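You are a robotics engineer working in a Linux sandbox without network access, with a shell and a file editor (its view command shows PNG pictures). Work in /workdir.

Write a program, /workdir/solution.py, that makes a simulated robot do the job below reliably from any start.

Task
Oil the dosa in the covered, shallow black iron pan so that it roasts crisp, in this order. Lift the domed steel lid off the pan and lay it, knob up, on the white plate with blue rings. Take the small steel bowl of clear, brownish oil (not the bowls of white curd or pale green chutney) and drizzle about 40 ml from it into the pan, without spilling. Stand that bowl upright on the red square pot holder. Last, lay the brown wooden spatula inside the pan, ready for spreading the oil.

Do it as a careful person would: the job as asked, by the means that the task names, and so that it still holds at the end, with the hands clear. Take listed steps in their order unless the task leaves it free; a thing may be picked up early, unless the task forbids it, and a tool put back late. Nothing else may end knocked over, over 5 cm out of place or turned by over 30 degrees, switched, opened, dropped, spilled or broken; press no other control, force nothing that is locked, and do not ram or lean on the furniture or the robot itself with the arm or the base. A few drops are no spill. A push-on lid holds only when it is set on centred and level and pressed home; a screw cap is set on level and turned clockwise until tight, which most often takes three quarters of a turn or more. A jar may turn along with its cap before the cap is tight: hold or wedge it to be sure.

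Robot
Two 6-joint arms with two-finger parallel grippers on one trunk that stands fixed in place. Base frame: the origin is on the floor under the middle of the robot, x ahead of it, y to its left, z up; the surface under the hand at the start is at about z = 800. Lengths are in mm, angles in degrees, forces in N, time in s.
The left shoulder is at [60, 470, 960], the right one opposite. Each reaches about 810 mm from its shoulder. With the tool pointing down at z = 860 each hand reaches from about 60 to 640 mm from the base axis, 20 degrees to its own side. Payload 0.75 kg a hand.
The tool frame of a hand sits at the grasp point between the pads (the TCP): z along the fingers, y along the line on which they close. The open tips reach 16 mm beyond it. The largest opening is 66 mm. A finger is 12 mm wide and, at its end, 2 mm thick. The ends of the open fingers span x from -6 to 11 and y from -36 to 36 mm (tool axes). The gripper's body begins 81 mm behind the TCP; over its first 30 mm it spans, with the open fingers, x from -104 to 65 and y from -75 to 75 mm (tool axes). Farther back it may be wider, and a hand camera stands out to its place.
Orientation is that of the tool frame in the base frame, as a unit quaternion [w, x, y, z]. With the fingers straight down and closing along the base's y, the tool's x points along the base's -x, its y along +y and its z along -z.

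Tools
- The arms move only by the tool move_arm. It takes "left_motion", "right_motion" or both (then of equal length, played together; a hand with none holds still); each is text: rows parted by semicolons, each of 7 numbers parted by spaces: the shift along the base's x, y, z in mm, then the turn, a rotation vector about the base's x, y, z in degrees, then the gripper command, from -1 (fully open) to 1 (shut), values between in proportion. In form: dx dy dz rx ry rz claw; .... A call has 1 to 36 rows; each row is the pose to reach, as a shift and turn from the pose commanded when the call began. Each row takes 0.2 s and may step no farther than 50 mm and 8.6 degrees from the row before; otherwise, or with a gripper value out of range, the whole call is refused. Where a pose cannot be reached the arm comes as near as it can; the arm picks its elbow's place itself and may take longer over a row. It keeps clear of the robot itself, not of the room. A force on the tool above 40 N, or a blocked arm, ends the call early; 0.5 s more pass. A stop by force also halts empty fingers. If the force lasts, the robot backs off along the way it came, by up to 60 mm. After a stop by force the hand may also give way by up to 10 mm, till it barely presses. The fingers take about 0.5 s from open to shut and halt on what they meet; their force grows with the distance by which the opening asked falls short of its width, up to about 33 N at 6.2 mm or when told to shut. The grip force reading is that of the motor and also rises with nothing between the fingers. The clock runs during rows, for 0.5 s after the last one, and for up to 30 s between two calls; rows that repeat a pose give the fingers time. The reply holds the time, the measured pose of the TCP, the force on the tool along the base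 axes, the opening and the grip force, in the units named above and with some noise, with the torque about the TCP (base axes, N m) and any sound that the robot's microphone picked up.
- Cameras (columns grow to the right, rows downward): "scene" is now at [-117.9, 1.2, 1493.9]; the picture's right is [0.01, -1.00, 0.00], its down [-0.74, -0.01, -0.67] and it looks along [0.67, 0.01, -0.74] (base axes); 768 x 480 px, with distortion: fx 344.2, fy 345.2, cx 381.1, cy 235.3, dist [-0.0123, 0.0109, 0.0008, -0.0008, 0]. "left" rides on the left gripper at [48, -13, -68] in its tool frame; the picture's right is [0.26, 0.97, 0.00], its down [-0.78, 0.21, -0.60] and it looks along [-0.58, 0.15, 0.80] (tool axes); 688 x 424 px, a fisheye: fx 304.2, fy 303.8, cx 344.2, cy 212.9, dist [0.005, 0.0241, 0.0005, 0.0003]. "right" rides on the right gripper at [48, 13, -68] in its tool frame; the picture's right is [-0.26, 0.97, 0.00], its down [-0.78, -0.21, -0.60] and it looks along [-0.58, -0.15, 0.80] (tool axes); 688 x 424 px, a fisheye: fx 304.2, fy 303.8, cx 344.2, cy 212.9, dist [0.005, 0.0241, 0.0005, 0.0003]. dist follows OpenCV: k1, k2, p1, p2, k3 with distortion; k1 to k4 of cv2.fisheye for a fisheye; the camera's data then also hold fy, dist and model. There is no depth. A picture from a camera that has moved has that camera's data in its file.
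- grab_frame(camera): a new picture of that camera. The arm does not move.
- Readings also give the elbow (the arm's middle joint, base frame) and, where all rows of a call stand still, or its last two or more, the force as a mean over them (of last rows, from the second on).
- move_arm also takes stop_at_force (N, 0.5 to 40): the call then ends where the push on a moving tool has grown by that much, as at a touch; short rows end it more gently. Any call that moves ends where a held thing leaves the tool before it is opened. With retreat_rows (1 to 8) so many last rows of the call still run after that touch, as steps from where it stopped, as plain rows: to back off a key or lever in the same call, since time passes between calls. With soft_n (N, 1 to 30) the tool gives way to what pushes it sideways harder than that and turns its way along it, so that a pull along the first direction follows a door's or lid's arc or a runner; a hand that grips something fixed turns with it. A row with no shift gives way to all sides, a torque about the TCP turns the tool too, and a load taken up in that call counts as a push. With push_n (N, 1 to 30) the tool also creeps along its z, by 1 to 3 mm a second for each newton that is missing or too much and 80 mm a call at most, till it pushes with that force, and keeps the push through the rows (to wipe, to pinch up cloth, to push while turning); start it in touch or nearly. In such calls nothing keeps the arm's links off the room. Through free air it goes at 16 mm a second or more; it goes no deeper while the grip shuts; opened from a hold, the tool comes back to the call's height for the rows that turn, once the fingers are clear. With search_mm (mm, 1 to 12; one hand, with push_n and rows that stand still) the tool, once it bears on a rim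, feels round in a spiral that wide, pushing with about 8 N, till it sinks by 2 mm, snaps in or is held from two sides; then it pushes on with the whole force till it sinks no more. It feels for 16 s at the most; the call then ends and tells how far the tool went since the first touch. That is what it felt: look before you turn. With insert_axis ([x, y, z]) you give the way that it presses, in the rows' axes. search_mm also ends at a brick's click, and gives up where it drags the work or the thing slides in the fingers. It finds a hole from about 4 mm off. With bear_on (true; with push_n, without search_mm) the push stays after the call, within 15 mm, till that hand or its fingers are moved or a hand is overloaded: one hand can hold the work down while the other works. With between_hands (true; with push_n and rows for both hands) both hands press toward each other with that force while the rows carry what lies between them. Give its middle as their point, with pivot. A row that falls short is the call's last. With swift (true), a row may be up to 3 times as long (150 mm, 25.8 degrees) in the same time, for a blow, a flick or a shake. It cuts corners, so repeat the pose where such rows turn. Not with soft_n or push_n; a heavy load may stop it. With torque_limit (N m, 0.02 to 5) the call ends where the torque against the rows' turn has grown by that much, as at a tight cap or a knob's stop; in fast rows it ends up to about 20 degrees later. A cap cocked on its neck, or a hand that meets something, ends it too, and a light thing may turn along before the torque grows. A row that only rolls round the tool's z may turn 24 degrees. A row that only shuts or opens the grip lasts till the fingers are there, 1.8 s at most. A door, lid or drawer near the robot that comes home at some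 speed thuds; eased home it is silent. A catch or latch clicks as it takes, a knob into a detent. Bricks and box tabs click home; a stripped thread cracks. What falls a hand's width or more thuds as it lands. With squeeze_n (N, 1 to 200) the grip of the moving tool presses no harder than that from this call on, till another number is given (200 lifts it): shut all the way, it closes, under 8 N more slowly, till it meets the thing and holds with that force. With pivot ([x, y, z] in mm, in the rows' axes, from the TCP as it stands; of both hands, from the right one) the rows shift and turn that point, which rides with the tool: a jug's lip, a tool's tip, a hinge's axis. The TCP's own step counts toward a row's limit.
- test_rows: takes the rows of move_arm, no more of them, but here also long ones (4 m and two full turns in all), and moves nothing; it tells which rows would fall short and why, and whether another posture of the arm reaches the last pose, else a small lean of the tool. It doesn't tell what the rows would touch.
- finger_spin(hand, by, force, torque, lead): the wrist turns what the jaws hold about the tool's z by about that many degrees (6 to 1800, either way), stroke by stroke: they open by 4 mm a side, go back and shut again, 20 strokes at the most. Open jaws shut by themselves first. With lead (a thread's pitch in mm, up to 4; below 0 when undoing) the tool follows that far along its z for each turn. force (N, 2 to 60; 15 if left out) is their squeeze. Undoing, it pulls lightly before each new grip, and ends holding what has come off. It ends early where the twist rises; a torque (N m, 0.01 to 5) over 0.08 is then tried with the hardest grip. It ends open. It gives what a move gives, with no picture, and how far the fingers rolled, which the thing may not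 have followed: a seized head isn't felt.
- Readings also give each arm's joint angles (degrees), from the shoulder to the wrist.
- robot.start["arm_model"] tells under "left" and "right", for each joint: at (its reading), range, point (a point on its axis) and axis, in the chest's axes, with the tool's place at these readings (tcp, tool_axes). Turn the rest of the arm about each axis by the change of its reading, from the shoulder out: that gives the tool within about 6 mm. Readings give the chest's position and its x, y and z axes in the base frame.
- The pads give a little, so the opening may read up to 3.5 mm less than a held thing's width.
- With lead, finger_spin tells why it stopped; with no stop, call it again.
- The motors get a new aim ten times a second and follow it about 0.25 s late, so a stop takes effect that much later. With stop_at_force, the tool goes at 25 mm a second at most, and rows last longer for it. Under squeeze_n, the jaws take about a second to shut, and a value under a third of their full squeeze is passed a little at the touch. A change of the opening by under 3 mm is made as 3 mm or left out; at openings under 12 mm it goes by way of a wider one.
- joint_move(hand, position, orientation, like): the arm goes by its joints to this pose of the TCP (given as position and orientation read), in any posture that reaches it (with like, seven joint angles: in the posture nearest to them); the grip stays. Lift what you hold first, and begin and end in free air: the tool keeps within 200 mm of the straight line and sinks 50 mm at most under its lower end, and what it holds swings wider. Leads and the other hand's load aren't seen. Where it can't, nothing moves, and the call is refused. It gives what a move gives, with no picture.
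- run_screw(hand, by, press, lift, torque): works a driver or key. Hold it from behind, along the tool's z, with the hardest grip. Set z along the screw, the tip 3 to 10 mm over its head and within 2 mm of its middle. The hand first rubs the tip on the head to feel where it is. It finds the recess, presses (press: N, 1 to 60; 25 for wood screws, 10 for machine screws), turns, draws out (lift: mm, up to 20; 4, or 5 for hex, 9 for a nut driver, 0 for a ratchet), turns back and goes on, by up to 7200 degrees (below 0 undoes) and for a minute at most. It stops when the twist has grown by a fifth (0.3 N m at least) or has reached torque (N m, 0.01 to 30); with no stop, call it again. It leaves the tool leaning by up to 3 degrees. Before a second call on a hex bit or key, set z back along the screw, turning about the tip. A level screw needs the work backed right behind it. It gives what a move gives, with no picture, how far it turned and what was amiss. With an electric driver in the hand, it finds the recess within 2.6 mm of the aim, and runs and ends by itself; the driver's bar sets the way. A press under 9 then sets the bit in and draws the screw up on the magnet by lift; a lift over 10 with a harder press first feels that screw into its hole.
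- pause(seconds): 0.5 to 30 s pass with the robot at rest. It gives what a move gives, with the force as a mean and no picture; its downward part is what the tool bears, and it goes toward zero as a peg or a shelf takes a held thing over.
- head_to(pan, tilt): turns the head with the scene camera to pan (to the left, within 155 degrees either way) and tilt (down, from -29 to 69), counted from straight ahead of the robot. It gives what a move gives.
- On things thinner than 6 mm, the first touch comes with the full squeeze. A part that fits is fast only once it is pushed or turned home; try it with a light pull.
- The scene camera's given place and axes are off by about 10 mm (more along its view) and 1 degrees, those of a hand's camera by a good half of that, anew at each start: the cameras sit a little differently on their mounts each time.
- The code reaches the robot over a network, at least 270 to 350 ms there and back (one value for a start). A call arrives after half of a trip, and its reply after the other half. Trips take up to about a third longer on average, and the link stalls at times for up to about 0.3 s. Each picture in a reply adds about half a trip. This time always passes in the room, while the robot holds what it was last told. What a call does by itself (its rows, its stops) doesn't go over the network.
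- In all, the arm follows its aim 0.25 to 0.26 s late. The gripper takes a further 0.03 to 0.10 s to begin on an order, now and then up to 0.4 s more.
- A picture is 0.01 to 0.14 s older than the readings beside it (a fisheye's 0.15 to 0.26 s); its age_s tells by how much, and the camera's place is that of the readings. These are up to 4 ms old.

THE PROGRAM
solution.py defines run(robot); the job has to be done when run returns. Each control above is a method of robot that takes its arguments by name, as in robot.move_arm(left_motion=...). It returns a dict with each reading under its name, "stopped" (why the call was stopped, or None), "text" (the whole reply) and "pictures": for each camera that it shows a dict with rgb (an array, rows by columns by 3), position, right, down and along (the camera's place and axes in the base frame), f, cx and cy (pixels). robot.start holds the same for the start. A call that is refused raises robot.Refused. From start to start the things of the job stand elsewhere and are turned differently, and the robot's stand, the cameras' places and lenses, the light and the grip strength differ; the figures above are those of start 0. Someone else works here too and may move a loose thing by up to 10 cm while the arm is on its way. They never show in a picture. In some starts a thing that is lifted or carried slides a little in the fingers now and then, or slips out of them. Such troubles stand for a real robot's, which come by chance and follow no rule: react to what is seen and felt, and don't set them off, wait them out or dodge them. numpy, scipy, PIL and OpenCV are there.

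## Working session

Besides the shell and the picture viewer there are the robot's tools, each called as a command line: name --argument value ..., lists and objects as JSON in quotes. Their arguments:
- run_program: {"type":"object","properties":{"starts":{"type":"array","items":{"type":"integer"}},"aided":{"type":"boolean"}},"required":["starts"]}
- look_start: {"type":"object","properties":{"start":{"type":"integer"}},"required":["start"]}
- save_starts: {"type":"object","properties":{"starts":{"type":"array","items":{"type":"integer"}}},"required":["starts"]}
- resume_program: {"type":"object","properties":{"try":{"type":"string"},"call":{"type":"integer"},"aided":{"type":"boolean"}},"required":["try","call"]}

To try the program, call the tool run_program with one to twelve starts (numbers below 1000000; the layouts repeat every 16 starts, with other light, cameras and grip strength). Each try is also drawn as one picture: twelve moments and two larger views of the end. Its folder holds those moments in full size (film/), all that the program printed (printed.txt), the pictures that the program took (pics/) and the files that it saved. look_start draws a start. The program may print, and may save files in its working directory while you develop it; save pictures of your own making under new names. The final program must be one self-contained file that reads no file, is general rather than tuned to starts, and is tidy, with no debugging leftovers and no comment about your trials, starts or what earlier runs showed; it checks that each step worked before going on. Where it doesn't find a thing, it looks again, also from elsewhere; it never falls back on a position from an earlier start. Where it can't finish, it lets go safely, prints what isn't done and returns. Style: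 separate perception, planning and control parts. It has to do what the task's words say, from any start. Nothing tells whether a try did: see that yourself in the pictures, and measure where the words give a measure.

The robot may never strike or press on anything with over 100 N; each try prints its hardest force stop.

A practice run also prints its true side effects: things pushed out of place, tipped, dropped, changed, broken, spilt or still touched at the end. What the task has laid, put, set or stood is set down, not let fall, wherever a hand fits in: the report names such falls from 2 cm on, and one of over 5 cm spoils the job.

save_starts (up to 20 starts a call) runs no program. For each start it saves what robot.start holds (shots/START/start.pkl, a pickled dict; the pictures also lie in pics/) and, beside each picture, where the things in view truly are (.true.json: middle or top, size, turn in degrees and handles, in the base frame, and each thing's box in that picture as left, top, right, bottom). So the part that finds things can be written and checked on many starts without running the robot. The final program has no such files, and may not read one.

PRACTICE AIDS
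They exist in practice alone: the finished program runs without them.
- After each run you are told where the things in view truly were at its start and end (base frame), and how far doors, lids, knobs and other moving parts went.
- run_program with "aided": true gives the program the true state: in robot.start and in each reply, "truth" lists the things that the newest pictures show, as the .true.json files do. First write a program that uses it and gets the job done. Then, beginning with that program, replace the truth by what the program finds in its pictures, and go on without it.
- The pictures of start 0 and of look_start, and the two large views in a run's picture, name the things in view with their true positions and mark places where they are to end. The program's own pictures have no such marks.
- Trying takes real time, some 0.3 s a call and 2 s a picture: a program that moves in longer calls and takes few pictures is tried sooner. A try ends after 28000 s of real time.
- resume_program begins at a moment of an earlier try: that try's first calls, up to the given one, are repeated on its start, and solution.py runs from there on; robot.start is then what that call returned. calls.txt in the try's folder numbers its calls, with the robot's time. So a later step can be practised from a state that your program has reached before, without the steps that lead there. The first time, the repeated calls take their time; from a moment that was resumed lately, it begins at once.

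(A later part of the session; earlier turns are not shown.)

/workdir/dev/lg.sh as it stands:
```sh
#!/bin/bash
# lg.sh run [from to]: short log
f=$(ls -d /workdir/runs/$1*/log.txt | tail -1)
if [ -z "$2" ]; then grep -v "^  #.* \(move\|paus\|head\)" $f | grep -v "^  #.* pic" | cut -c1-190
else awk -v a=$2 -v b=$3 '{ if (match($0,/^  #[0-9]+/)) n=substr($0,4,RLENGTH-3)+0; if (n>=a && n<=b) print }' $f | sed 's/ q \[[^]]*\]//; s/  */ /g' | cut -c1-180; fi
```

```bash
cd /workdir && cat src/2b_things.py src/2c_oil.py
```

```text
# --------------------------------------------------------------------------------------
# Perception: the things of the job
# --------------------------------------------------------------------------------------
COUNTER = 800.0
WORKTOP = (at_height([500, -40], COUNTER), (380, 680))  # the middle and reach of a full search
COUNTER_POINTS = shift_grid([180, 560, 0], [20, 20, 1]) + [400, 0, COUNTER]
LID_RADIUS, LID_HEIGHT = 116.0, 824.0
KNOB_RADIUS, KNOB_RISE = 16.8, 56.5
BOWL_RADIUS, BOWL_DEPTH = 47.5, 61.0
HOLDER_THICKNESS = 12.0


def resampled(corners, count, density=(1, 1)):
    """Points on a closed polygon in the plane z = 0, spread with a density along x and along y."""
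    corners = np.vstack([corners, corners[:1]])
    run = np.r_[0, np.cumsum(np.linalg.norm(np.diff(corners, axis=0) * density, axis=1))]
    at = np.linspace(0, run[-1], count, endpoint=False)
    return np.stack([np.interp(at, run, corners[:, 0]), np.interp(at, run, corners[:, 1]), 0 * at], 1)


def circle(radius, z=0.0, count=96):
    return ring([0, 0, z], radius, count=count)[0]


def rounded_square(half, corner):
    points = circle(corner)
    return resampled((points + np.sign(points + 1e-6) * (half - corner))[:, :2], 96)


def mirrored(side):
    side = np.array(side, float)
    return resampled(np.vstack([side * [1, -1], side[::-1]]), 120, (1, 4))


class Thing(NamedTuple):
    """How a thing looks: its outline (anticlockwise) at its height, the turn after which that
    repeats, the image in which it is lighter than its ground, and a test of its colours.
    bulk encloses the whole thing."""
    name: str
    outline: np.ndarray
    height: float
    image: Callable
    looks_right: Callable
    contrast: float
    least_support: float = 0.5
    period: float = 0.0
    rounding: float = 0.0
    bulk: np.ndarray = None

    def known(self):
        """The thing close to where it is known to be: its outline then is enough."""
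        return self._replace(looks_right=lambda view, pose: True, least_support=0.6)

    def edges(self, pose, eye=None):
        """The outline's points, tangents and inward directions, as it shows to an eye."""
        tangents = unit(np.gradient(self.outline, axis=0)) @ pose.R.T
        points, inward = pose.out(self.outline), np.cross(pose.R[:, 2], tangents)
        if eye is not None:
            grazed = unit(np.cross(tangents, eye - points))
            points = points + self.rounding * (inward + grazed)
        return points, tangents, inward


def step_across(view, image, pose, inner, outer):
    return view.typical(image, pose.out(inner)) - view.typical(image, pose.out(outer))


def is_ringed_plate(view, pose):
    blueness = view.tint(BLUE, RED, 0.5)
    rings = max(step_across(view, blueness, pose, circle(r), circle(128 if r < 120 else 90))
                for r in range(98, 126, 2))
    return step_across(view, view.shade(), pose, circle(114), circle(142)) > 0.8 and rings > 0.0


def has_knob(view, pose):
    return step_across(view, view.shade(), pose, circle(6, KNOB_RISE), circle(70, 25)) < -0.45


def crowns_dome(view, pose):
    """A dark knob with bright, colourless steel all round it."""
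    dome = pose.out(np.vstack([circle(60, -28), circle(80, -36), circle(100, -46)]))
    shade, tint = view.shade(), view.tint(RED, GREEN)
    return (view.typical(shade, dome, 0.05) - view.typical(shade, pose.out(circle(7))) > 0.3
            and view.typical(tint, dome) - view.typical(tint, COUNTER_POINTS) < 0.1)


def is_red(view, pose):
    return step_across(view, view.tint(RED, GREEN), pose, circle(52), circle(100)) > 0.45


def steps_to_handle(view, image, pose):
    """By how much the image is lighter on the spatula's handle than on either side of it."""
    handle = np.linspace([-75, 0, 0], [75, 0, 0], 30)
    return [step_across(view, image, pose, handle, handle + [0, aside, 0]) for aside in (-24, 24)]


def is_wooden(view, pose):
    return all(0.08 < step < 0.6 for step in steps_to_handle(view, brownness(view), pose))


def holds_oil(view, pose):
    """Yellow-brown where the bowl's floor shows, yellower there than the far wall and the
    outside, and darker than curd or chutney would be."""
    nearer = unit(view.pose.p - pose.p) * [1, 1, 0]
    floor, far_wall, outside = (pose.p + circle(r) + nearer * d for r, d in ((15, 28), (5, -46), (6, 80)))
    yellowness, shade = view.tint(RED, BLUE), view.shade()
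    plain = max(view.typical(yellowness, far_wall), view.typical(yellowness, outside))
    return (view.typical(yellowness, floor, 0.7) - plain > 0.1
            and abs(view.typical(view.tint(RED, GREEN), floor) - 0.1) < 0.25
            and view.typical(shade, pose.out(circle(30))) - view.typical(shade, COUNTER_POINTS) < 0.8)


def is_dosa(view, pose):
    return (step_across(view, view.tint(RED, BLUE), pose, circle(70), circle(110, 10)) > 0.2
            and step_across(view, view.tint(RED, GREEN), pose, circle(70), circle(110, 10)) < 0.45
            and step_across(view, view.shade(), pose, circle(70), circle(110, 10)) > 0.5)


def redness(view):
    """How much redder than the counter, up to the dull red of the pot holder's piping."""
    red, green = view.blurred(0.8)[..., RED], view.blurred(0.8)[..., GREEN]
    excess = red - green - view.typical(red - green, COUNTER_POINTS)
    return np.clip(excess / view.typical(green, COUNTER_POINTS), 0, 0.6)


def brownness(view):
    """Reddish but not yellowish: wood stands out from the oiled dosa as well as from the pan."""
    return view.tint(RED, GREEN) - 0.22 * view.tint(GREEN, BLUE)


def darkness(view):
    return -view.shade()


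def glints(view):
    """Thin bright lines, such as a steel rim, in the colour that the pot holder lacks."""
    return cv2.morphologyEx(np.log(view.blurred(0.6)[..., GREEN]), cv2.MORPH_TOPHAT, np.ones((5, 5)))


def whiteness(view):
    """Brightness without thin dark lines, such as the plate's rings."""
    return cv2.morphologyEx(view.shade(), cv2.MORPH_CLOSE,
                            cv2.getStructuringElement(cv2.MORPH_ELLIPSE, (7, 7)))


PLATE = Thing("plate", circle(130), 823, whiteness, is_ringed_plate, 0.12, 0.6)
LID = Thing("lid", circle(LID_RADIUS), LID_HEIGHT, View.shade, has_knob, 0.08, 0.6)
KNOB = Thing("lid's knob", circle(KNOB_RADIUS, count=48), LID_HEIGHT + KNOB_RISE, darkness,
             crowns_dome, 0.1, rounding=4.0,
             bulk=np.vstack([circle(LID_RADIUS + 3, -KNOB_RISE), circle(75, -25), circle(20, 3)]))
BOWL = Thing("oil bowl", circle(BOWL_RADIUS), COUNTER + BOWL_DEPTH, View.shade, holds_oil, 0.05,
             bulk=np.vstack([circle(BOWL_RADIUS + 4), circle(44, -BOWL_DEPTH)]))
DOSA = Thing("pan with the dosa", circle(94), 806, View.shade, is_dosa, 0.12, 0.3)
HOLDER = Thing("pot holder", rounded_square(75, 38), 807, redness, is_red, 0.08, 0.7, period=90, rounding=4.0)
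SPATULA = Thing("spatula", mirrored([(-113, 5), (-50, 6.5), (53, 7.5), (78, 16.5), (108, 19), (113, 15)]),
                807, redness, is_wooden, 0.03, 0.65, period=360, rounding=5.0,
                bulk=box((-118, 118), (-22, 22), (-8, 8)))
STANDING_BOWL = BOWL.known()._replace(outline=circle(48.5), height=BOWL.height + HOLDER_THICKNESS,
                                      image=glints)
LAID_SPATULA = SPATULA._replace(height=820, image=brownness, contrast=0.02)
# Across the pan's rim the spatula lies aslant and its blade is turned any way.
FALLEN_SPATULA = LAID_SPATULA._replace(
    outline=mirrored([(-113, 5), (-50, 6.5), (53, 7.5), (108, 7.5), (113, 6)]), least_support=0.35, rounding=6.0)
# What the head sees of them past the right hand.
HELD_BOWL = STANDING_BOWL._replace(outline=48.5 * arc(-20, 116, 2))
HELD_SPATULA = LAID_SPATULA.known()._replace(least_support=0.45)


def likely_places(view, image, thing, near, reach, yaw):
    """Places and turns at which a thing's outline matches the picture, seen from above."""
    step = 2.0
    half = int(np.abs(thing.outline).max() * 1.3 / step) + 2
    xs, ys = (np.arange(-r - half * step, r + half * step, step) for r in reach)
    places = np.stack(np.meshgrid(xs, ys, 0.0, indexing="ij"), -1)[:, :, 0] + near
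    pixels = view.project(places)
    seen = cv2.erode(view.shows(pixels).astype(np.float32), np.ones((3, 3)))
    slopes = np.gradient(cv2.GaussianBlur(view.sample(image, pixels), (0, 0), 1.2))
    size = np.hypot(*slopes) + 1e-6
    layers = [slope * seen * np.tanh(size / (0.6 * thing.contrast)) / size for slope in slopes] + [seen]
    yaws = np.arange(0, max(thing.period, 1), 6.0) if yaw is None else yaw + np.arange(-24, 25, 4.0)
    scores = []
    for each in yaws:
        points, _, inward = thing.edges(Pose(np.zeros(3), turn([0, 0, each])))
        cells = tuple(np.round(points[:, :2] / step).astype(int).T + half)
        sums = []
        for layer, weight in zip(layers, (inward[:, 0], inward[:, 1], 1.0)):
            kernel = np.zeros((2 * half + 1,) * 2, np.float32)
            np.add.at(kernel, cells, weight)
            sums.append(cv2.filter2D(layer, -1, kernel)[half:-half, half:-half])
        scores.append((sums[0] + sums[1]) / np.maximum(sums[2], 0.45 * len(points)))
    places = places[half:-half, half:-half].reshape(-1, 3)
    best, turns = np.max(scores, 0).ravel(), yaws[np.argmax(scores, 0).ravel()]
    return [Found(places[i], UP, best[i], turns[i]) for i in peaks(places, best, 200, 20.0)
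            if best[i] > 0.15]


def fit_thing(view, image, thing, guess, reaches, tilt=2.0):
    """Fits a thing's outline. A hand's view tells its distance and tilt as well; from the head,
    its distance is better taken from the height at which it lies."""
    sight = unit(guess.centre - view.pose.p)
    spread = np.array([30, 30, 10, tilt, tilt, 5] if view.fisheye else [30, 30, 12, 0.3, 0.3, 5])

    def placed(x):
        return Found(guess.centre + [x[0], x[1], 0] + x[2] * sight, turn([x[3], x[4], 0]) @ guess.axis,
                     0.0, guess.yaw + x[5] * (thing.period > 0), thing)

    x, support = fit_outline(view, image, lambda x: thing.edges(placed(x).pose, view.pose.p),
                             np.zeros(6), spread, reaches, thing.contrast)
    return placed(x * [1, 1, view.fisheye, 1, 1, 1])._replace(support=support)


def follow_up(view, thing, guess, reach, tilt=3.0):
    """The best fit of a thing near a guess in a hand's view; reach is across and along the sight."""
    sight = unit(guess.centre - view.pose.p)
    across = unit(np.cross(sight, guess.axis + [0.01, 0.0, 0.0]))
    distance = np.linalg.norm(guess.centre - view.pose.p)
    step = max(2.2 * distance / view.focal[0], reach[0] / 24)
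    steps = [step, step, step * distance / np.abs(thing.outline).max()]
    shifts = shift_grid([reach[0], *reach], steps, np.stack([across, np.cross(sight, across), sight], 1))
    image = thing.image(view)
    coarse = cv2.GaussianBlur(image, (0, 0), 1.0)
    guesses = []
    for lean in (-tilt, 0, tilt):
        leaning = guess._replace(axis=turn(across * lean) @ guess.axis)
        outline = [part[::2] for part in thing.edges(leaning.pose, view.pose.p)]
        scores = shift_scores(view, coarse, outline, shifts, thing.contrast)
        guesses += [leaning._replace(centre=guess.centre + shifts[i], support=scores[i])
                    for i in peaks(shifts, scores, 3, 3 * step)]
    guesses.sort(key=lambda found: -found.support)
    return max((fit_thing(view, image, thing, each, (5, 3.5, 2.5, 1.5), tilt) for each in guesses[:5]),
               key=lambda found: found.support)


def find(view, thing, near=WORKTOP[0], reach=WORKTOP[1], yaw=None):
    """The best place within reach of a point at which the picture shows a thing, or None."""
    image = thing.image(view)
    places = likely_places(view, image, thing, at_height(near, thing.height), reach, yaw)
    alike = (place for place in places if thing.looks_right(view, place.pose))
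    reaches = (10, 6, 4, 2.5, 1.5) if view.fisheye else (5, 3, 2, 1.5)
    fits = [fit_thing(view, image, thing, place, reaches) for place in islice(alike, 6)]
    for found in sorted(fits, key=lambda fit: -fit.support):
        if found.support >= thing.least_support and thing.looks_right(view, found.pose):
            return found
    return None


# --------------------------------------------------------------------------------------
# Perception: the held bowl and the oil in it, seen from the side
# --------------------------------------------------------------------------------------
def wall_radius(depth):
    """The bowl's outer radius at a depth under its rim."""
    return 44.5 - 0.082 * depth


def facing(bowl, eye):
    """The bowl's frame, with x toward an eye. The other hand's fingers are on its y side."""
    across = unit(np.cross(bowl.axis, eye - bowl.centre))
    return Pose(bowl.centre, np.stack([np.cross(across, bowl.axis), across, bowl.axis], 1))


RIM_ARC, NEAR_ARC, HEEL_ARC, OIL_ARC = arc(-216, 56), arc(-60, 52), arc(-68, 60), arc(148, 236, 1.5)


def bowl_outline(bowl, eye):
    """Both edges of the bright rim, and the dark heel and sides against the dosa."""
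    pose = facing(bowl, eye)
    eye = pose.into(eye)
    heel = HEEL_ARC * 37.0 - 48.9 * UP
    grazed = unit(np.cross(np.cross(UP, HEEL_ARC), eye - heel))
    parts = [(RIM_ARC * BOWL_RADIUS, np.cross(UP, RIM_ARC), -RIM_ARC),
             (NEAR_ARC * 44.6, np.cross(UP, NEAR_ARC), NEAR_ARC),
             (heel + 3.4 * grazed, np.cross(UP, HEEL_ARC), grazed)]
    for side, top in ((-1, 18), (1, 36)):
        depths = np.arange(top, 48, 3.0)[:, None]
        outward = toward(side * np.degrees(np.arccos(wall_radius(0) / max(eye[0], 50)))) + 0 * depths
        parts.append((outward * wall_radius(depths) - depths * UP, UP + 0 * depths, outward))
    points, tangents, light_side = map(np.vstack, zip(*parts))
    return pose.out(points), tangents @ pose.R.T, light_side @ pose.R.T


def fit_held_bowl(view, guess):
    def placed(x):
        return guess._replace(centre=guess.centre + x[:3], axis=turn([x[3], x[4], 0]) @ guess.axis)

    x, support = fit_outline(view, view.shade(), lambda x: bowl_outline(placed(x), view.pose.p),
                             np.zeros(5), np.array([15, 15, 15, 8, 8]), (4, 3, 2, 1.5, 1.5), 0.05)
    return placed(x)._replace(support=support)


def find_held_bowl(view, guess):
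    """The bowl's pose near a guess of it, which may be well off if the bowl has slid. Strong edges
    count most, since the polished wall is full of weak ones."""
    sight = unit(guess.centre - view.pose.p)
    across = unit(np.cross(sight, UP))
    axes = np.stack([across, np.cross(sight, across), sight], 1)
    shifts = shift_grid([39, 39, 35], [1.5, 1.5, 5], axes)
    guesses = []
    for roll, pitch, _ in shift_grid([7, 15, 0], [7, 5, 1]):
        leaning = guess._replace(axis=turn(across * pitch + np.cross(UP, across) * roll) @ guess.axis)
        outline = [part[::3] for part in bowl_outline(leaning, view.pose.p)]
        scores = shift_scores(view, view.shade(1.3), outline, shifts, 0.12)
        guesses += [leaning._replace(centre=guess.centre + shifts[i], support=scores[i])
                    for i in peaks(shifts, scores, 2, 6.0)]
    guesses.sort(key=lambda found: -found.support)
    return max((fit_held_bowl(view, each) for each in guesses[:8]), key=lambda found: shift_scores(
        view, view.shade(), bowl_outline(found, view.pose.p), np.zeros((1, 3)), 0.2)[0])


def oil_line(pose, depth, up):
    """Where a surface with the normal up, at a depth on the bowl's axis, meets the far wall."""
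    up = up @ pose.R
    depths = (depth + wall_radius(depth) * (OIL_ARC @ up) / up[2])[:, None]
    points = OIL_ARC * (wall_radius(depths) - 0.7) - depths * UP
    return pose.out(points), np.cross(UP, OIL_ARC) @ pose.R.T, np.tile(pose.R[:, 2], (len(points), 1))


class Oil(NamedTuple):
    """The oil's surface: its depth under the middle of the rim, its normal, and how clearly
    the wall's colour changes there."""
    depth: float
    up: np.ndarray
    tinge: float


def find_oil(view, bowl):
    """Where the oil begins, the far wall turns green: less red and less blue at once. Deeper
    down it only turns browner. Brightness tells little, as the wall mirrors the room."""
    pose, tints = facing(bowl, view.pose.p), (view.tint(GREEN, RED), view.tint(GREEN, BLUE))

    def up(slope):
        return turn(slope * unit(pose.R[:, 0] * [1, 1, 0])) @ UP

    depths, guesses = np.arange(2, 52, 0.5), []
    for slope in np.arange(-6, 6.1, 1.5):
        pixels = view.project(np.array([oil_line(pose, depth, up(slope))[0] for depth in depths]))
        profiles = [np.mean(view.sample(tint, pixels), 1) for tint in tints]
        rise = np.min([profile[8:] - profile[:-8] for profile in profiles], 0)
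        guesses.append((rise.max(), depths[5 + np.argmax(rise)], slope))
    tinge, depth, slope = max(guesses)
    x = fit_outline(view, view.shade() - sum(tints), lambda x: oil_line(pose, depth + x[0], up(x[1])),
                    [0, slope], np.array([5.0, 3.0]), (2.5, 2, 2), 0.03)[0]
    return Oil(depth + x[0], up(x[1]), tinge)
```

```bash
cd /workdir && cat src/3a_arm.py src/3b_poses.py; cat dev/e23.py; cat dev/devlog.py
```

```text
# --------------------------------------------------------------------------------------
# Planning: the arm and its paths
# --------------------------------------------------------------------------------------
MAX_ROWS = 36
EMPTY_OPENING = 1.5
WAIST, SHOULDER, ELBOW = range(3)
# Paces: mean mm and degrees for each row.
BRISK, STEADY, GENTLE, CREEP = (28.0, 5.0), (14.0, 3.0), (6.0, 1.5), (2.5, 0.6)


class Arm:
    """The three joints that carry the wrist: waist, shoulder and elbow."""

    def __init__(self, start, name):
        model = start["arm_model"][name]
        shoulder, elbow, wrist = (np.array(model["point"][i], float) for i in (1, 3, 5))
        self.shoulder = shoulder + start["chest position"]
        self.upper = np.linalg.norm(elbow - shoulder)
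        self.fore = np.linalg.norm(wrist - elbow)
        self.hand = np.linalg.norm(model["tcp"] - wrist)

    def to_wrist(self, pose):
        return pose.out([0, 0, -self.hand]) - self.shoulder

    def spare(self, pose):
        """How much farther the wrist could stretch."""
        return self.upper + self.fore - np.linalg.norm(self.to_wrist(pose))

    def give(self, pose):
        """How far the soft joints let the hand be pushed up by a few newtons."""
        return float(np.interp(np.linalg.norm(self.to_wrist(pose)[:2]), [200, 450], [1.3, 3.5]))

    def bearing(self, point):
        return heading_of(point - self.shoulder)

    def angles(self, pose):
        """Heading, the upper arm's dip and the elbow's bend."""
        wrist = self.to_wrist(pose)
        a, b = self.upper, self.fore
        d = min(np.linalg.norm(wrist), a + b - 1e-3)
        dip = -np.arcsin(wrist[2] / np.linalg.norm(wrist)) - np.arccos((a*a + d*d - b*b) / (2*a*d))
        bend = np.arccos((d*d - a*a - b*b) / (2*a*b))
        return np.r_[heading_of(wrist), np.degrees([dip, bend])]

    def lead(self, pose, slack):
        """How far each joint's aim must lie ahead of it: friction and, at the shoulder, sag."""
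        reach = np.linalg.norm(self.to_wrist(pose)[:2])
        play = np.array([0.15, np.interp(reach, [250, 600], [0.65, 1.1]), 0.25])
        return play * slack - [0, np.interp(reach, [250, 600], [0.0, 0.7]), 0]

    def nudged(self, pose, by):
        """The pose after the three joints have turned a little."""
        heading, dip, _ = self.angles(pose)
        axis = toward(heading + 90)
        elbow = self.shoulder + turn(axis * dip) @ toward(heading) * self.upper
        pose = pose.turned(axis * by[2], elbow).turned(axis * by[1], self.shoulder)
        return pose.turned(UP * by[0], self.shoulder)

    def stroke(self, pose, joint, rise):
        """The pose after the shoulder or the elbow has raised the wrist, which keeps its y."""
        wrist = self.to_wrist(pose)
        way = self.to_wrist(self.nudged(pose, 0.1 * np.eye(3)[joint])) - wrist
        return pose.shifted(np.array([way[:2] @ wrist[:2] / wrist[0], 0, way[2]]) * rise / way[2])


def straight_path(start, goal, pace, pivot=(0, 0, 0)):
    """Poses that carry a point of the tool along a straight line, easing in and out."""
    a, b = start.out(pivot), goal.out(pivot)
    spin = turn_vector(goal.R @ start.R.T)
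    count = int(max(np.linalg.norm(b - a) / pace[0], np.linalg.norm(spin) / pace[1])) + 1
    path = []
    for t in np.arange(1, count + 1) / count:
        share = t - 0.6 * np.sin(2 * np.pi * t) / (2 * np.pi)
        R = turn(spin * share) @ start.R
        path.append(Pose(a + share * (b - a) - R @ np.asarray(pivot, float), R))
    return path


# --------------------------------------------------------------------------------------
# Planning: where the hands go
# --------------------------------------------------------------------------------------
HEAD_TILT = 47.0
LID_LIFT = 28.0
BOWL_OPENING = SPATULA_OPENING = 40.0
BOWL_SAG = 7.0  # how far the bowl rolls in the fingers as they take its weight
BOWL_LEAN = 45.0
SPATULA_BALANCE = 8.0  # from its middle toward the blade


def upright(centre, heading):
    return Pose(np.asarray(centre, float), turn([0, 0, heading]))


def lean_of(pose):
    return angle_between(pose.R[:, 2], -UP)


def heading_of_tool(pose):
    return heading_of(np.cross(pose.R[:, 1], UP))


def spaced(corners, step):
    """Points along straight legs, at most step apart."""
    for a, b in zip(corners, corners[1:]):
        count = int(np.ceil((apart(a, b) - 2) / step))
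        yield from (a + (b - a) * k / count for k in range(1, count + 1))


def rest_pose(hand):
    return Pose(np.array([300.0, 460.0 * hand.side, 1120.0]), tool_axes(0, 20))


def wall_poses(hand):
    """Poses in which the fingers stand out against the bare wall."""
    y, headings = (400.0, (-12, -28)) if hand.side > 0 else (-310.0, (30, 46))
    return [Pose(np.array([395.0, y, 1220.0]), tool_axes(heading, 72)) for heading in headings]


def search_poses(hand):
    """Poses from which a hand's camera sees its half of the counter."""
    return [Pose(np.array([x, y * hand.side, 1080.0]), tool_axes(-heading * hand.side, 12))
            for x, y, heading in ((260, 400, 0), (300, 140, 30), (480, 220, 25))]


def standing_off(pose, back, up):
    """A pose drawn back, against the way the fingers lean, and up."""
    return pose.shifted(up * UP - back * toward(heading_of_tool(pose)))


def knob_grip(hand, knob):
    pose = hand.leaning(knob + [0, 0, 25], hand.arm.bearing(knob), 15)
    return Pose(knob - [0, 0, 1], pose.R)


def bowl_heading(hand, point):
    """The right hand comes at the bowl from the right: far out so that it passes between stove
    and jar, nearer in so that its wrist stays bent, as far as the arm's length allows."""
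    bend = np.interp(apart(point, hand.arm.shoulder), [575, 650], [33, 5])
    return float(np.interp(point[0], [520, 640], [hand.arm.bearing(point) + bend, 45]))


def bowl_overlook(rim):
    return Pose(np.minimum(rim + [-130, -60, 165], [570, 0, 1100]), tool_axes(35, 25))


def bowl_grip(hand, bowl):
    """One finger inside and one outside the wall on the bowl's left. The more the fingers have
    to lean, the less deep they can go before the inner one meets the rim behind it."""
    heading = bowl_heading(hand, bowl.centre)
    wall = bowl.centre + 45 * toward(heading + 90) - 3 * toward(heading)
    pose = hand.leaning(wall, heading, BOWL_LEAN, 23)
    pose = pose.shifted((0.6 * (lean_of(pose) - BOWL_LEAN) - 8.5) * UP)
    return pose.turned(turn_vector(swing(UP, bowl.axis)), bowl.centre)


def bowl_route(hand, start, goal, pan):
    """Straight out from between stove and jar, then to the goal, no higher than need be."""
    corner = np.r_[np.clip(540, start[0] - 120, start[0]), start[1:]]
    for point in spaced([start, corner, goal], 25):
        rise = np.interp(apart(point, pan), [20, 45, 215, 260], [32, 37, 37, 26])
        yield upright(hand.level(point, BOWL.height + rise), bowl_heading(hand, point))


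def clear_of_rim(point, pan):
    """The nearest place at which the bowl stands wholly inside or outside the pan."""
    distance = apart(point, pan)
    wanted = min(distance, 52) if distance < 118 else max(distance, 172)
    return point + (wanted - distance) * unit((point - pan) * [1, 1, 0])


def pouring_place(hand, dosa):
    """The oil runs down the outer wall, so the lip stands beyond the dosa's middle. The dosa is
    the bowl's background for the left camera."""
    heading = bowl_heading(hand, dosa)
    centre = dosa + 15 * toward(heading + 90) + 24 * toward(heading)
    return upright(hand.level(centre, BOWL.height + 31), heading)


def tipped(bowl, angle):
    """A bowl tipped about its lip, which lies opposite the fingers, and lowered so that its heel
    is close above the dosa."""
    bowl = bowl.turned(angle * bowl.R[:, 0], bowl.out([0, -BOWL_RADIUS, 0]))
    return bowl.shifted(-np.interp(angle, [0, 22, 36], [0, 17, 26]) * UP)


def watch_pose(hand, bowl):
    """The left camera looks into the held bowl from the side, clear of the other hand."""
    heading = heading_of(bowl.R[:, 0])
    axes = tool_axes(heading - 167, 27)
    return Pose(bowl.p + 160 * toward(heading + 15) + 145 * UP - axes @ hand.mount.p, axes)


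def either_way(heading, wanted):
    """A heading or its opposite, whichever is nearer to a wanted one."""
    return wanted + wrap(2 * (heading - wanted)) / 2


def unrolled(spatula):
    """A spatula's place with only its slant along the handle."""
    along = spatula.pose.R[:, 0]
    return spatula._replace(axis=unit(np.cross(along, np.cross(UP, along))))


def spatula_grip(hand, spatula, pan):
    """Across the handle where it balances, finger ends on the counter, leaning along it as much
    as the arm needs to reach the pan."""
    lean = lean_of(hand.leaning(at_height(pan, 860), hand.arm.bearing(pan), 18, 40))
    axes = swing(UP, spatula.axis) @ tool_axes(either_way(spatula.yaw, 60), lean)
    ends = spatula.pose.out([SPATULA_BALANCE, 0, -6])
    return Pose(ends - axes @ [3.0, 0.0, 16.0] + 5 * np.sin(np.radians(lean)) * UP, axes)


def spatula_route(hand, pan, bowl):
    """Low over the counter and the pan's rim, but over the bowl if that is in the way."""
    start, first = hand.load_pose.p, heading_of(hand.load_pose.R[:, 0])
    spin = wrap(hand.arm.bearing(pan) - heading_of_tool(hand.pose))
    for point in spaced([start, pan], 45):
        pose = upright(point, first + spin * apart(point, start) / apart(pan, start))
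        room = min(apart(bowl, part) for part in pose.out(np.outer(np.arange(-160, 161, 10), [1, 0, 0])))
        yield pose._replace(p=hand.level(point, SPATULA.height + np.interp(room, [75, 100], [95, 42])))


# --------------------------------------------------------------------------------------
# Planning: how far to tip the bowl
# --------------------------------------------------------------------------------------
class Dose:
    """Keeps count of the oil poured, by the fall of its level in the upright bowl.

    Tipped by an angle, the bowl keeps the oil that lies under a level plane through its lip."""
    WANTED = 40.0
    ML_PER_MM = 5.75
    LIP = 41.6  # the fall of that plane on the bowl's axis, for a slope of one

    def __init__(self):
        self.first = self.depth = None
        self.bias = 0.0  # by how much the bowl acts as if it were tipped farther
        self.trust = 0.4  # the share of what is missing that the next pour may aim at

    @property
    def poured(self):
        return 0.0 if self.first is None else (self.depth - self.first) * self.ML_PER_MM

    @property
    def complete(self):
        return self.poured >= self.WANTED - 3

    def angle_for(self, depth):
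        return float(np.degrees(np.arctan2(depth, self.LIP)))

    def begin(self, depth):
        """Takes in the level in a bowl that has yet to show how it pours."""
        self.first = depth if self.first is None else self.first
        self.depth, self.bias, self.trust = depth, 0.0, 0.4

    def note(self, depth, angle, rolled):
        """Takes in the level after a pour, in which the bowl rolled in the fingers by so much."""
        ran, self.depth = depth - self.depth > 0.4, depth
        self.bias = self.angle_for(depth) - angle - (0.0 if ran else 1.0 if self.poured > 25 else 2.0)
        self.trust = 0.7 if rolled > 1.5 or self.WANTED - self.poured > 30 else 1.0

    def next_angle(self):
        fall = self.trust * (self.WANTED - self.poured) / self.ML_PER_MM
        return self.angle_for(self.depth + fall) - self.bias

# practice experiment: lets lid and spatula fall at several points of their way, to try the recovery
DROPS = {"lid's knob": [70, 110, 90], "spatula": [215, 150, 105, 60]}
_convey = Hand.convey
JOB = []
def _dropping(self, route, pace):
    route = list(route); todo = DROPS.get(self.load.name); job = JOB[0]
    start = self.load_pose.p
    for pose in route:
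        before = self.load_pose.p
        if todo and len(route) > 1 and apart(route[0].p, route[-1].p) > 1:
            if self.load is SPATULA:
                pan = job.pan.centre + self.offset
                over = todo[0] - apart(pose.p, pan)
            else:
                over = apart(pose.p, start) - todo[0]
            if over >= 0:
                _convey(self, [pose.shifted(over * unit((before - pose.p) * [1, 1, 0]))], pace)
                todo.pop(0); log('DROP', self.load.name, self.load_pose.p)
                name = self.load.name; self._part(); self.set_opening(self.opening + 8); self.set_opening(0)
                if self.opening > 2: self.set_opening(45)
                raise Trouble('test drop of ' + name)
        _convey(self, [pose], pace)
Hand.convey = _dropping
WATCH = ['wooden spatula', 'steel pan lid']
def run(robot):
    job = Job(robot); JOB.append(job); job.wake()
    ok = job.attempt(job.lay_lid, job.lid_is_laid)
    job.holder = job.locate(HOLDER); job.pan = job.locate(DOSA)
    print(ok, job.attempt(job.lay_spatula, job.spatula_is_laid, 7))

# ---- development wrapper: logs every call ----
import pickle as _pk, traceback as _tb, time as _time
np.set_printoptions(precision=1, suppress=True, linewidth=200)
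_LOG = open('log.txt', 'w')
def _fmt(x):
    if isinstance(x, Found): return f'<{x.centre} tilt {x.axis[:2]*57.3} sup {x.support:.2f} yaw {x.yaw:.0f}>'
    return str(round(x, 2)) if isinstance(x, (float, np.floating)) else str(x)
def log(*a):
    _LOG.write(' '.join(map(_fmt, a)) + '\n'); _LOG.flush()
WATCH = globals().get('WATCH', ['steel oil bowl', 'wooden spatula'])
LOOSE = {'steel pan lid': 856, 'dinner plate': 900, 'steel oil bowl': 834, 'iron dosa pan': 900, 'pot holder': 900, 'wooden spatula': 810, 'oil spoon': 900}
class _Spy:
    def __init__(s, robot):
        s._r = robot; s.start = robot.start; s.Refused = robot.Refused; s.n = 0; s.truth = {}; s.last = robot.start
        s._truth(robot.start)
    def _truth(s, r):
        for o in r.get('truth') or []:
            old = s.truth.get(o['name']); s.truth[o['name']] = o
            if old and o['name'] in LOOSE and o['centre'][2] < LOOSE[o['name']] and old['centre'][2] < LOOSE[o['name']] and np.hypot(*np.subtract(o['centre'], old['centre'])[:2]) > 6:
                log('MOVED', s.n, o['name'], old['centre'], o['centre'], old.get('yaw'), o.get('yaw'))
    def __getattr__(s, name):
        def f(**k):
            s.n += 1
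            r = getattr(s._r, name)(**k); s._truth(r)
            if name == 'grab_frame':
                cam = k['camera']; p = dict(r['pictures'][cam])
                cv2.imwrite(f'v{s.n:03d}_{cam}.png', np.asarray(p.pop('rgb'))[..., ::-1])
                _pk.dump((p, {a: b for a, b in s.last.items() if a not in ('pictures', 'truth', 'text')}, r.get('truth')), open(f'v{s.n:03d}_{cam}.pkl', 'wb'))
                log(f'  #{s.n} pic {cam}', *[(o['name'][:9], o['centre'], o.get('tilt')) for o in r.get('truth') or [] if o['name'] in WATCH])
            else:
                if 'time' in r: s.last = r
                hs = [h for h in ('left', 'right') if h + '_motion' in k] or ['right']
                for h in hs:
                    if h + '_position' not in r: log(f'  #{s.n}', name, r.get('text')); continue
                    w, x, y, z = r[h + '_orientation']; R = Rotation.from_quat([x, y, z, w]).as_matrix()
                    extra = [l for l in r['text'].split('\n') if not l.startswith(('time', 'left', 'right', 'chest', 'head'))]
                    log(f'  #{s.n}', name[:4], h[0], len(k.get(h + '_motion', '').split(';')), 't', r['time'], r[h + '_position'], 'hd %.1f lean %.1f yz %.1f' % (heading_of(R[:, 1]) - 90, angle_between(R[:, 2], -UP), np.degrees(np.arcsin(R[2, 1]))),
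                        'F', r[h + '_ft_force'], 'w', r[h + '_grip_width'], r[h + '_grasp_force'], 'q', [round(v) for i, v in enumerate(r[h + '_joint angles']) if i != 2], (r['stopped'] or '')[:70], *[e for e in extra if not e.startswith('stopped')])
            return r
        return f
_real_run = run
def run(robot):
    try: _real_run(_Spy(robot))
    except Exception:
        log(_tb.format_exc()); print(_tb.format_exc().splitlines()[-1][:150])
```

```bash
cd /workdir && dev/lg.sh 023_start33 | cut -c1-160; ls runs/023_start33 | head -100 | tr '\n' ' '
```

```text
mount left [-1.3 -2.  12.3] 1.0
mount right [-1.6  2.3  7.7] 1.0
located plate <[373.4 275.9 823. ] tilt [-0.1 -0.4] sup 1.00 yaw 0>
located lid <[386.2 -40.7 824. ] tilt [ 0.1 -0.1] sup 0.99 yaw 0>
sighted lid <[388.3 -49.3 821.7] tilt [2.5 1.5] sup 0.90 yaw 0>
homing lid's knob <[401.7 -45.  879.9] tilt [ 0.6 -0.6] sup 0.76 yaw 0>
followed lid <[386.7 -41.  824. ] tilt [ 0.  -0.1] sup 0.99 yaw 0>
DROP lid's knob [399.1  26.  909.7]
TROUBLE test drop of lid's knob
followed plate <[373.6 276.8 823. ] tilt [-0.2 -0.3] sup 0.99 yaw 0>
located lid's knob <[ 578.9 -154.5  880.5] tilt [-0.  0.] sup 0.55 yaw 0>
sighted lid None
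homing lid's knob <[ 625.  -174.6  893. ] tilt [-0.2  0.2] sup 0.61 yaw 0>
TROUBLE the fingers missed the lid's knob
followed plate <[367.8 274.3 823. ] tilt [-0.  -0.2] sup 0.99 yaw 0>
located lid's knob <[273.7 123.6 873. ] tilt [1.  1.2] sup 0.53 yaw 0>
sighted lid None
homing lid's knob <[263.  178.7 868.5] tilt [ 0.4 -0.5] sup 0.27 yaw 0>
TROUBLE the lid's knob is not where it was seen
followed plate <[373.6 276.7 823. ] tilt [-0.2 -0.2] sup 0.99 yaw 0>
located lid's knob <[ 580.6 -154.5  880.5] tilt [-0. -0.] sup 0.51 yaw 0>
sighted lid None
homing lid's knob <[ 625.5 -174.1  896.2] tilt [-0.8  0.2] sup 0.53 yaw 0>
TROUBLE the lid's knob is not where it was seen
followed plate <[367.9 274.4 823. ] tilt [-0.1 -0.2] sup 0.99 yaw 0>
located lid's knob <[ 582.5 -154.6  880.5] tilt [-0. -0.] sup 0.55 yaw 0>
sighted lid None
homing lid's knob <[ 623.5 -172.9  894.1] tilt [ 0.3 -0.4] sup 0.52 yaw 0>
TROUBLE the lid's knob is not where it was seen
followed plate <[367.8 274.5 823. ] tilt [-0.  -0.2] sup 0.99 yaw 0>
located lid's knob <[ 581.8 -154.8  880.5] tilt [-0. -0.] sup 0.51 yaw 0>
sighted lid None
homing lid's knob <[ 627.4 -177.4  892.1] tilt [-0.7  0.5] sup 0.60 yaw 0>
TROUBLE the fingers missed the lid's knob
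located pot holder <[ 378.7 -401.2  807. ] tilt [ 0.3 -0.1] sup 1.00 yaw 85>
located pan with the dosa <[382.5 -40.1 806. ] tilt [ 0.  -0.1] sup 0.48 yaw 0>
followed pan with the dosa None
fallen None
located spatula <[ 219.2 -370.8  807. ] tilt [ 0.  -0.1] sup 0.99 yaw 90>
sighted spatula <[ 242.2 -383.5  816.4] tilt [-0.4 -3.2] sup 0.89 yaw 90>
homing spatula <[ 239.7 -392.8  809.1] tilt [-0.3  0.3] sup 0.83 yaw 89>
homing spatula <[ 237.3 -393.6  811.8] tilt [-0.4  1.9] sup 0.88 yaw 88>
DROP spatula [ 306.  -256.9  849.2]
TROUBLE test drop of spatula
followed pan with the dosa None
fallen <[ 287.9 -236.6  820. ] tilt [-0.  0.] sup 0.61 yaw 69>
homing spatula <[ 295.1 -289.   813.1] tilt [3.3 0.7] sup 0.89 yaw 71>
homing spatula <[ 297.4 -288.9  810.2] tilt [-1.6 -0.3] sup 0.85 yaw 71>
homing spatula <[ 297.4 -288.1  814.7] tilt [ 0.  -0.1] sup 0.81 yaw 71>
DROP spatula [ 338.4 -200.5  847.2]
TROUBLE test drop of spatula
followed pan with the dosa None
fallen <[ 348.9 -163.2  820. ] tilt [0. 0.] sup 0.63 yaw 56>
homing spatula <[ 351.3 -176.7  834.7] tilt [-0.9 -2. ] sup 0.74 yaw 59>
homing spatula <[ 336.6 -201.1  830.2] tilt [4.8 4.4] sup 0.78 yaw 58>
homing spatula <[ 332.5 -209.8  823.6] tilt [5.1 5. ] sup 0.85 yaw 58>
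homing spatula <[ 336.4 -204.4  823.9] tilt [5.8 4.7] sup 0.87 yaw 58>
homing spatula <[ 326.9 -219.7  830.9] tilt [2.7 4.3] sup 0.75 yaw 58>
homing spatula <[ 329.  -217.4  827.2] tilt [1.2 3.3] sup 0.76 yaw 58>
MOVED 194 steel pan lid [396.0, 51.0, 852.0] [406.0, 79.0, 850.0] -97.0 -90.0
MOVED 194 dinner plate [380.0, 270.0, 812.0] [380.0, 279.0, 815.0] -90.0 -89.0
DROP spatula [ 359.4 -158.2  847.9]
TROUBLE test drop of spatula
followed pan with the dosa None
fallen <[402.2 -74.6 820. ] tilt [0. 0.] sup 0.52 yaw 45>
homing spatula <[ 398.1 -105.   823. ] tilt [13.4  7.7] sup 0.66 yaw 43>
homing spatula <[ 392.2 -111.   823.5] tilt [13.1  3.6] sup 0.68 yaw 42>
homing spatula <[ 399.2 -104.1  830.2] tilt [3.5 2.3] sup 0.47 yaw 43>
TROUBLE the spatula is not where it was seen
followed pan with the dosa None
fallen None
located spatula <[ 384.  -118.1  797.7] tilt [1.8 1.1] sup 0.71 yaw 46>
sighted spatula None
TROUBLE the spatula is not where it was seen
followed pan with the dosa None
fallen None
TROUBLE the spatula was not found
followed pan with the dosa None
fallen None
located spatula <[ 384.1 -118.3  796.7] tilt [0.8 1.3] sup 0.68 yaw 46>
sighted spatula None
TROUBLE the spatula is not where it was seen
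calls.txt film film.png log.txt pics printed.txt solution.py v004_left.pkl v004_left.png v008_right.pkl v008_right.png v010_scene.pkl v010_scene.png v011_scene.pkl v011_scene.png v013_left.pkl v013_left.png v015_left.pkl v015_left.png v016_scene.pkl v016_scene.png v027_scene.pkl v027_scene.png v028_scene.pkl v028_scene.png v030_scene.pkl v030_scene.png v032_scene.pkl v032_scene.png v034_left.pkl v034_left.png v037_left.pkl v037_left.png v046_scene.pkl v046_scene.png v047_scene.pkl v047_scene.png v049_scene.pkl v049_scene.png v051_scene.pkl v051_scene.png v053_scene.pkl v053_scene.png v055_right.pkl v055_right.png v057_right.pkl v057_right.png v059_left.pkl v059_left.png v061_left.pkl v061_left.png v065_scene.pkl v065_scene.png v066_scene.pkl v066_scene.png v068_scene.pkl v068_scene.png v070_scene.pkl v070_scene.png v072_left.pkl v072_left.png v075_left.pkl v075_left.png v078_scene.pkl v078_scene.png v079_scene.pkl v079_scene.png v081_scene.pkl v081_scene.png v083_scene.pkl v083_scene.png v085_left.pkl v085_left.png v088_left.pkl v088_left.png v091_scene.pkl v091_scene.png v092_scene.pkl v092_scene.png v094_left.pkl v094_left.png v097_left.pkl v097_left.png v106_scene.pkl v106_scene.png v107_scene.pkl v107_scene.png v108_scene.pkl v108_scene.png v109_scene.pkl v109_scene.png v111_right.pkl v111_right.png v114_right.pkl v114_right.png v116_right.pkl v116_right.png v141_scene.pkl v141_scene.png v142_scene.pkl 
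```

```bash
cd /workdir && dev/lg.sh 023_start34 | cut -c1-160
```

```text
mount left [-7.5  1.4  7.3] 1.0
mount right [4.8 9.5 2.9] 1.0
located plate <[510.4 400.  823. ] tilt [-0.1 -0.2] sup 1.00 yaw 0>
located lid <[454.  -10.6 824. ] tilt [-0.1 -0. ] sup 1.00 yaw 0>
sighted lid <[449.2   0.9 823.5] tilt [ 0.2 -0. ] sup 0.94 yaw 0>
homing lid's knob <[450.6   0.1 879.4] tilt [ 0.2 -0.1] sup 0.88 yaw 0>
followed lid <[453.8 -10.8 824. ] tilt [-0.1  0. ] sup 0.99 yaw 0>
DROP lid's knob [460.9  69.9 907.7]
TROUBLE test drop of lid's knob
followed plate <[510.4 400.  823. ] tilt [-0.1 -0.3] sup 1.00 yaw 0>
located lid <[467.3  64.5 824. ] tilt [-0.2  0.2] sup 0.89 yaw 0>
sighted lid <[458.9  73.7 827.5] tilt [0.1 2.5] sup 0.88 yaw 0>
homing lid's knob <[459.8  77.5 884.3] tilt [ 0.7 -0.4] sup 0.86 yaw 0>
DROP lid's knob [474.6 186.3 908.8]
TROUBLE test drop of lid's knob
followed plate <[511.5 401.2 823. ] tilt [-0.2 -0.2] sup 0.85 yaw 0>
located lid <[486.2 176.7 824. ] tilt [-0.2  0. ] sup 0.82 yaw 0>
sighted lid <[472.6 192.4 826.7] tilt [-0.9 -0.8] sup 0.75 yaw 0>
homing lid's knob <[474.  184.3 883. ] tilt [ 0.1 -0.2] sup 0.78 yaw 0>
DROP lid's knob [487.5 274.5 908.6]
TROUBLE test drop of lid's knob
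followed plate <[510.4 401.4 823. ] tilt [-0.2 -0.1] sup 0.70 yaw 0>
located lid <[501.6 267.6 824. ] tilt [-0.3  0. ] sup 0.64 yaw 0>
sighted lid <[484.3 278.6 827. ] tilt [ 0.8 -0.5] sup 0.62 yaw 0>
homing lid's knob <[488.3 273.3 883.3] tilt [ 0.8 -0.2] sup 0.83 yaw 0>
in hand None [507.4 409.8 907.6] [-3.4 10.6 -1.1]
followed plate <[508.4 398.6 823. ] tilt [ 0. -0.] sup 1.00 yaw 0>
followed plate <[509.2 399.6 823. ] tilt [-0.2 -0.1] sup 0.98 yaw 0>
lies lid's knob <[517.4 406.7 880.5] tilt [-0. -0.] sup 0.84 yaw 0> 9.74
located pot holder <[ 482.1 -328.6  807. ] tilt [-0.  -0.1] sup 1.00 yaw 53>
located pan with the dosa <[456.1 -10.3 806. ] tilt [-0.1 -0.1] sup 0.82 yaw 0>
followed pan with the dosa <[456.1 -10.3 806. ] tilt [-0.1 -0.1] sup 0.82 yaw 0>
fallen None
located spatula <[ 292.7 -436.2  807. ] tilt [-0.   0.1] sup 1.00 yaw 287>
sighted spatula <[ 301.2 -411.   820.3] tilt [ 0.  -0.7] sup 0.82 yaw 289>
homing spatula <[ 298.4 -408.3  811.4] tilt [ 0.  -0.7] sup 0.89 yaw 289>
MOVED 93 wooden spatula [298.0, -419.0, 807.0] [314.0, -477.0, 807.0] -72.0 -72.0
homing spatula <[ 299.2 -419.4  807.7] tilt [-0.1 -0.3] sup 0.42 yaw 289>
TROUBLE the spatula is not where it was seen
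followed pan with the dosa <[456.1 -10.3 806. ] tilt [-0.1 -0.1] sup 0.82 yaw 0>
fallen None
located spatula <[ 308.3 -495.2  807. ] tilt [-0.   0.1] sup 1.00 yaw 287>
sighted spatula <[ 319.3 -471.4  817.7] tilt [-0.4 -0. ] sup 0.79 yaw 289>
homing spatula <[ 315.3 -465.7  810.8] tilt [ 0.  -0.8] sup 0.90 yaw 289>
homing spatula <[ 315.5 -468.9  811.3] tilt [-0.2 -1. ] sup 0.78 yaw 289>
DROP spatula [ 400.1 -189.7  847.8]
TROUBLE test drop of spatula
followed pan with the dosa <[456.1 -10.  806. ] tilt [-0.2 -0.1] sup 0.80 yaw 0>
fallen <[ 399.3 -210.8  820. ] tilt [-0. -0.] sup 0.59 yaw -120>
homing spatula <[ 395.6 -202.   797.5] tilt [ 6.6 10.6] sup 0.32 yaw -119>
TROUBLE the spatula is not where it was seen
followed pan with the dosa <[456.2  -9.9 806. ] tilt [-0.2 -0.1] sup 0.81 yaw 0>
fallen None
located spatula <[ 409.8 -216.5  807. ] tilt [-0. -0.] sup 0.90 yaw 245>
sighted spatula None
TROUBLE the spatula is not where it was seen
followed pan with the dosa <[455.4 -10.  806. ] tilt [-0.2 -0.1] sup 0.81 yaw 0>
fallen None
located spatula <[ 409.6 -216.7  807. ] tilt [ 0. -0.] sup 0.90 yaw 245>
sighted spatula None
TROUBLE the spatula is not where it was seen
followed pan with the dosa <[456.2 -10.  806. ] tilt [-0.2 -0.1] sup 0.80 yaw 0>
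fallen None
located spatula <[ 409.7 -216.7  807. ] tilt [-0. -0.] sup 0.89 yaw 245>
sighted spatula None
TROUBLE the spatula is not where it was seen
followed pan with the dosa <[455.4 -10.  806. ] tilt [-0.2 -0.1] sup 0.81 yaw 0>
fallen None
located spatula <[ 409.6 -216.6  807. ] tilt [-0. -0.] sup 0.88 yaw 245>
sighted spatula None
TROUBLE the spatula is not where it was seen
```

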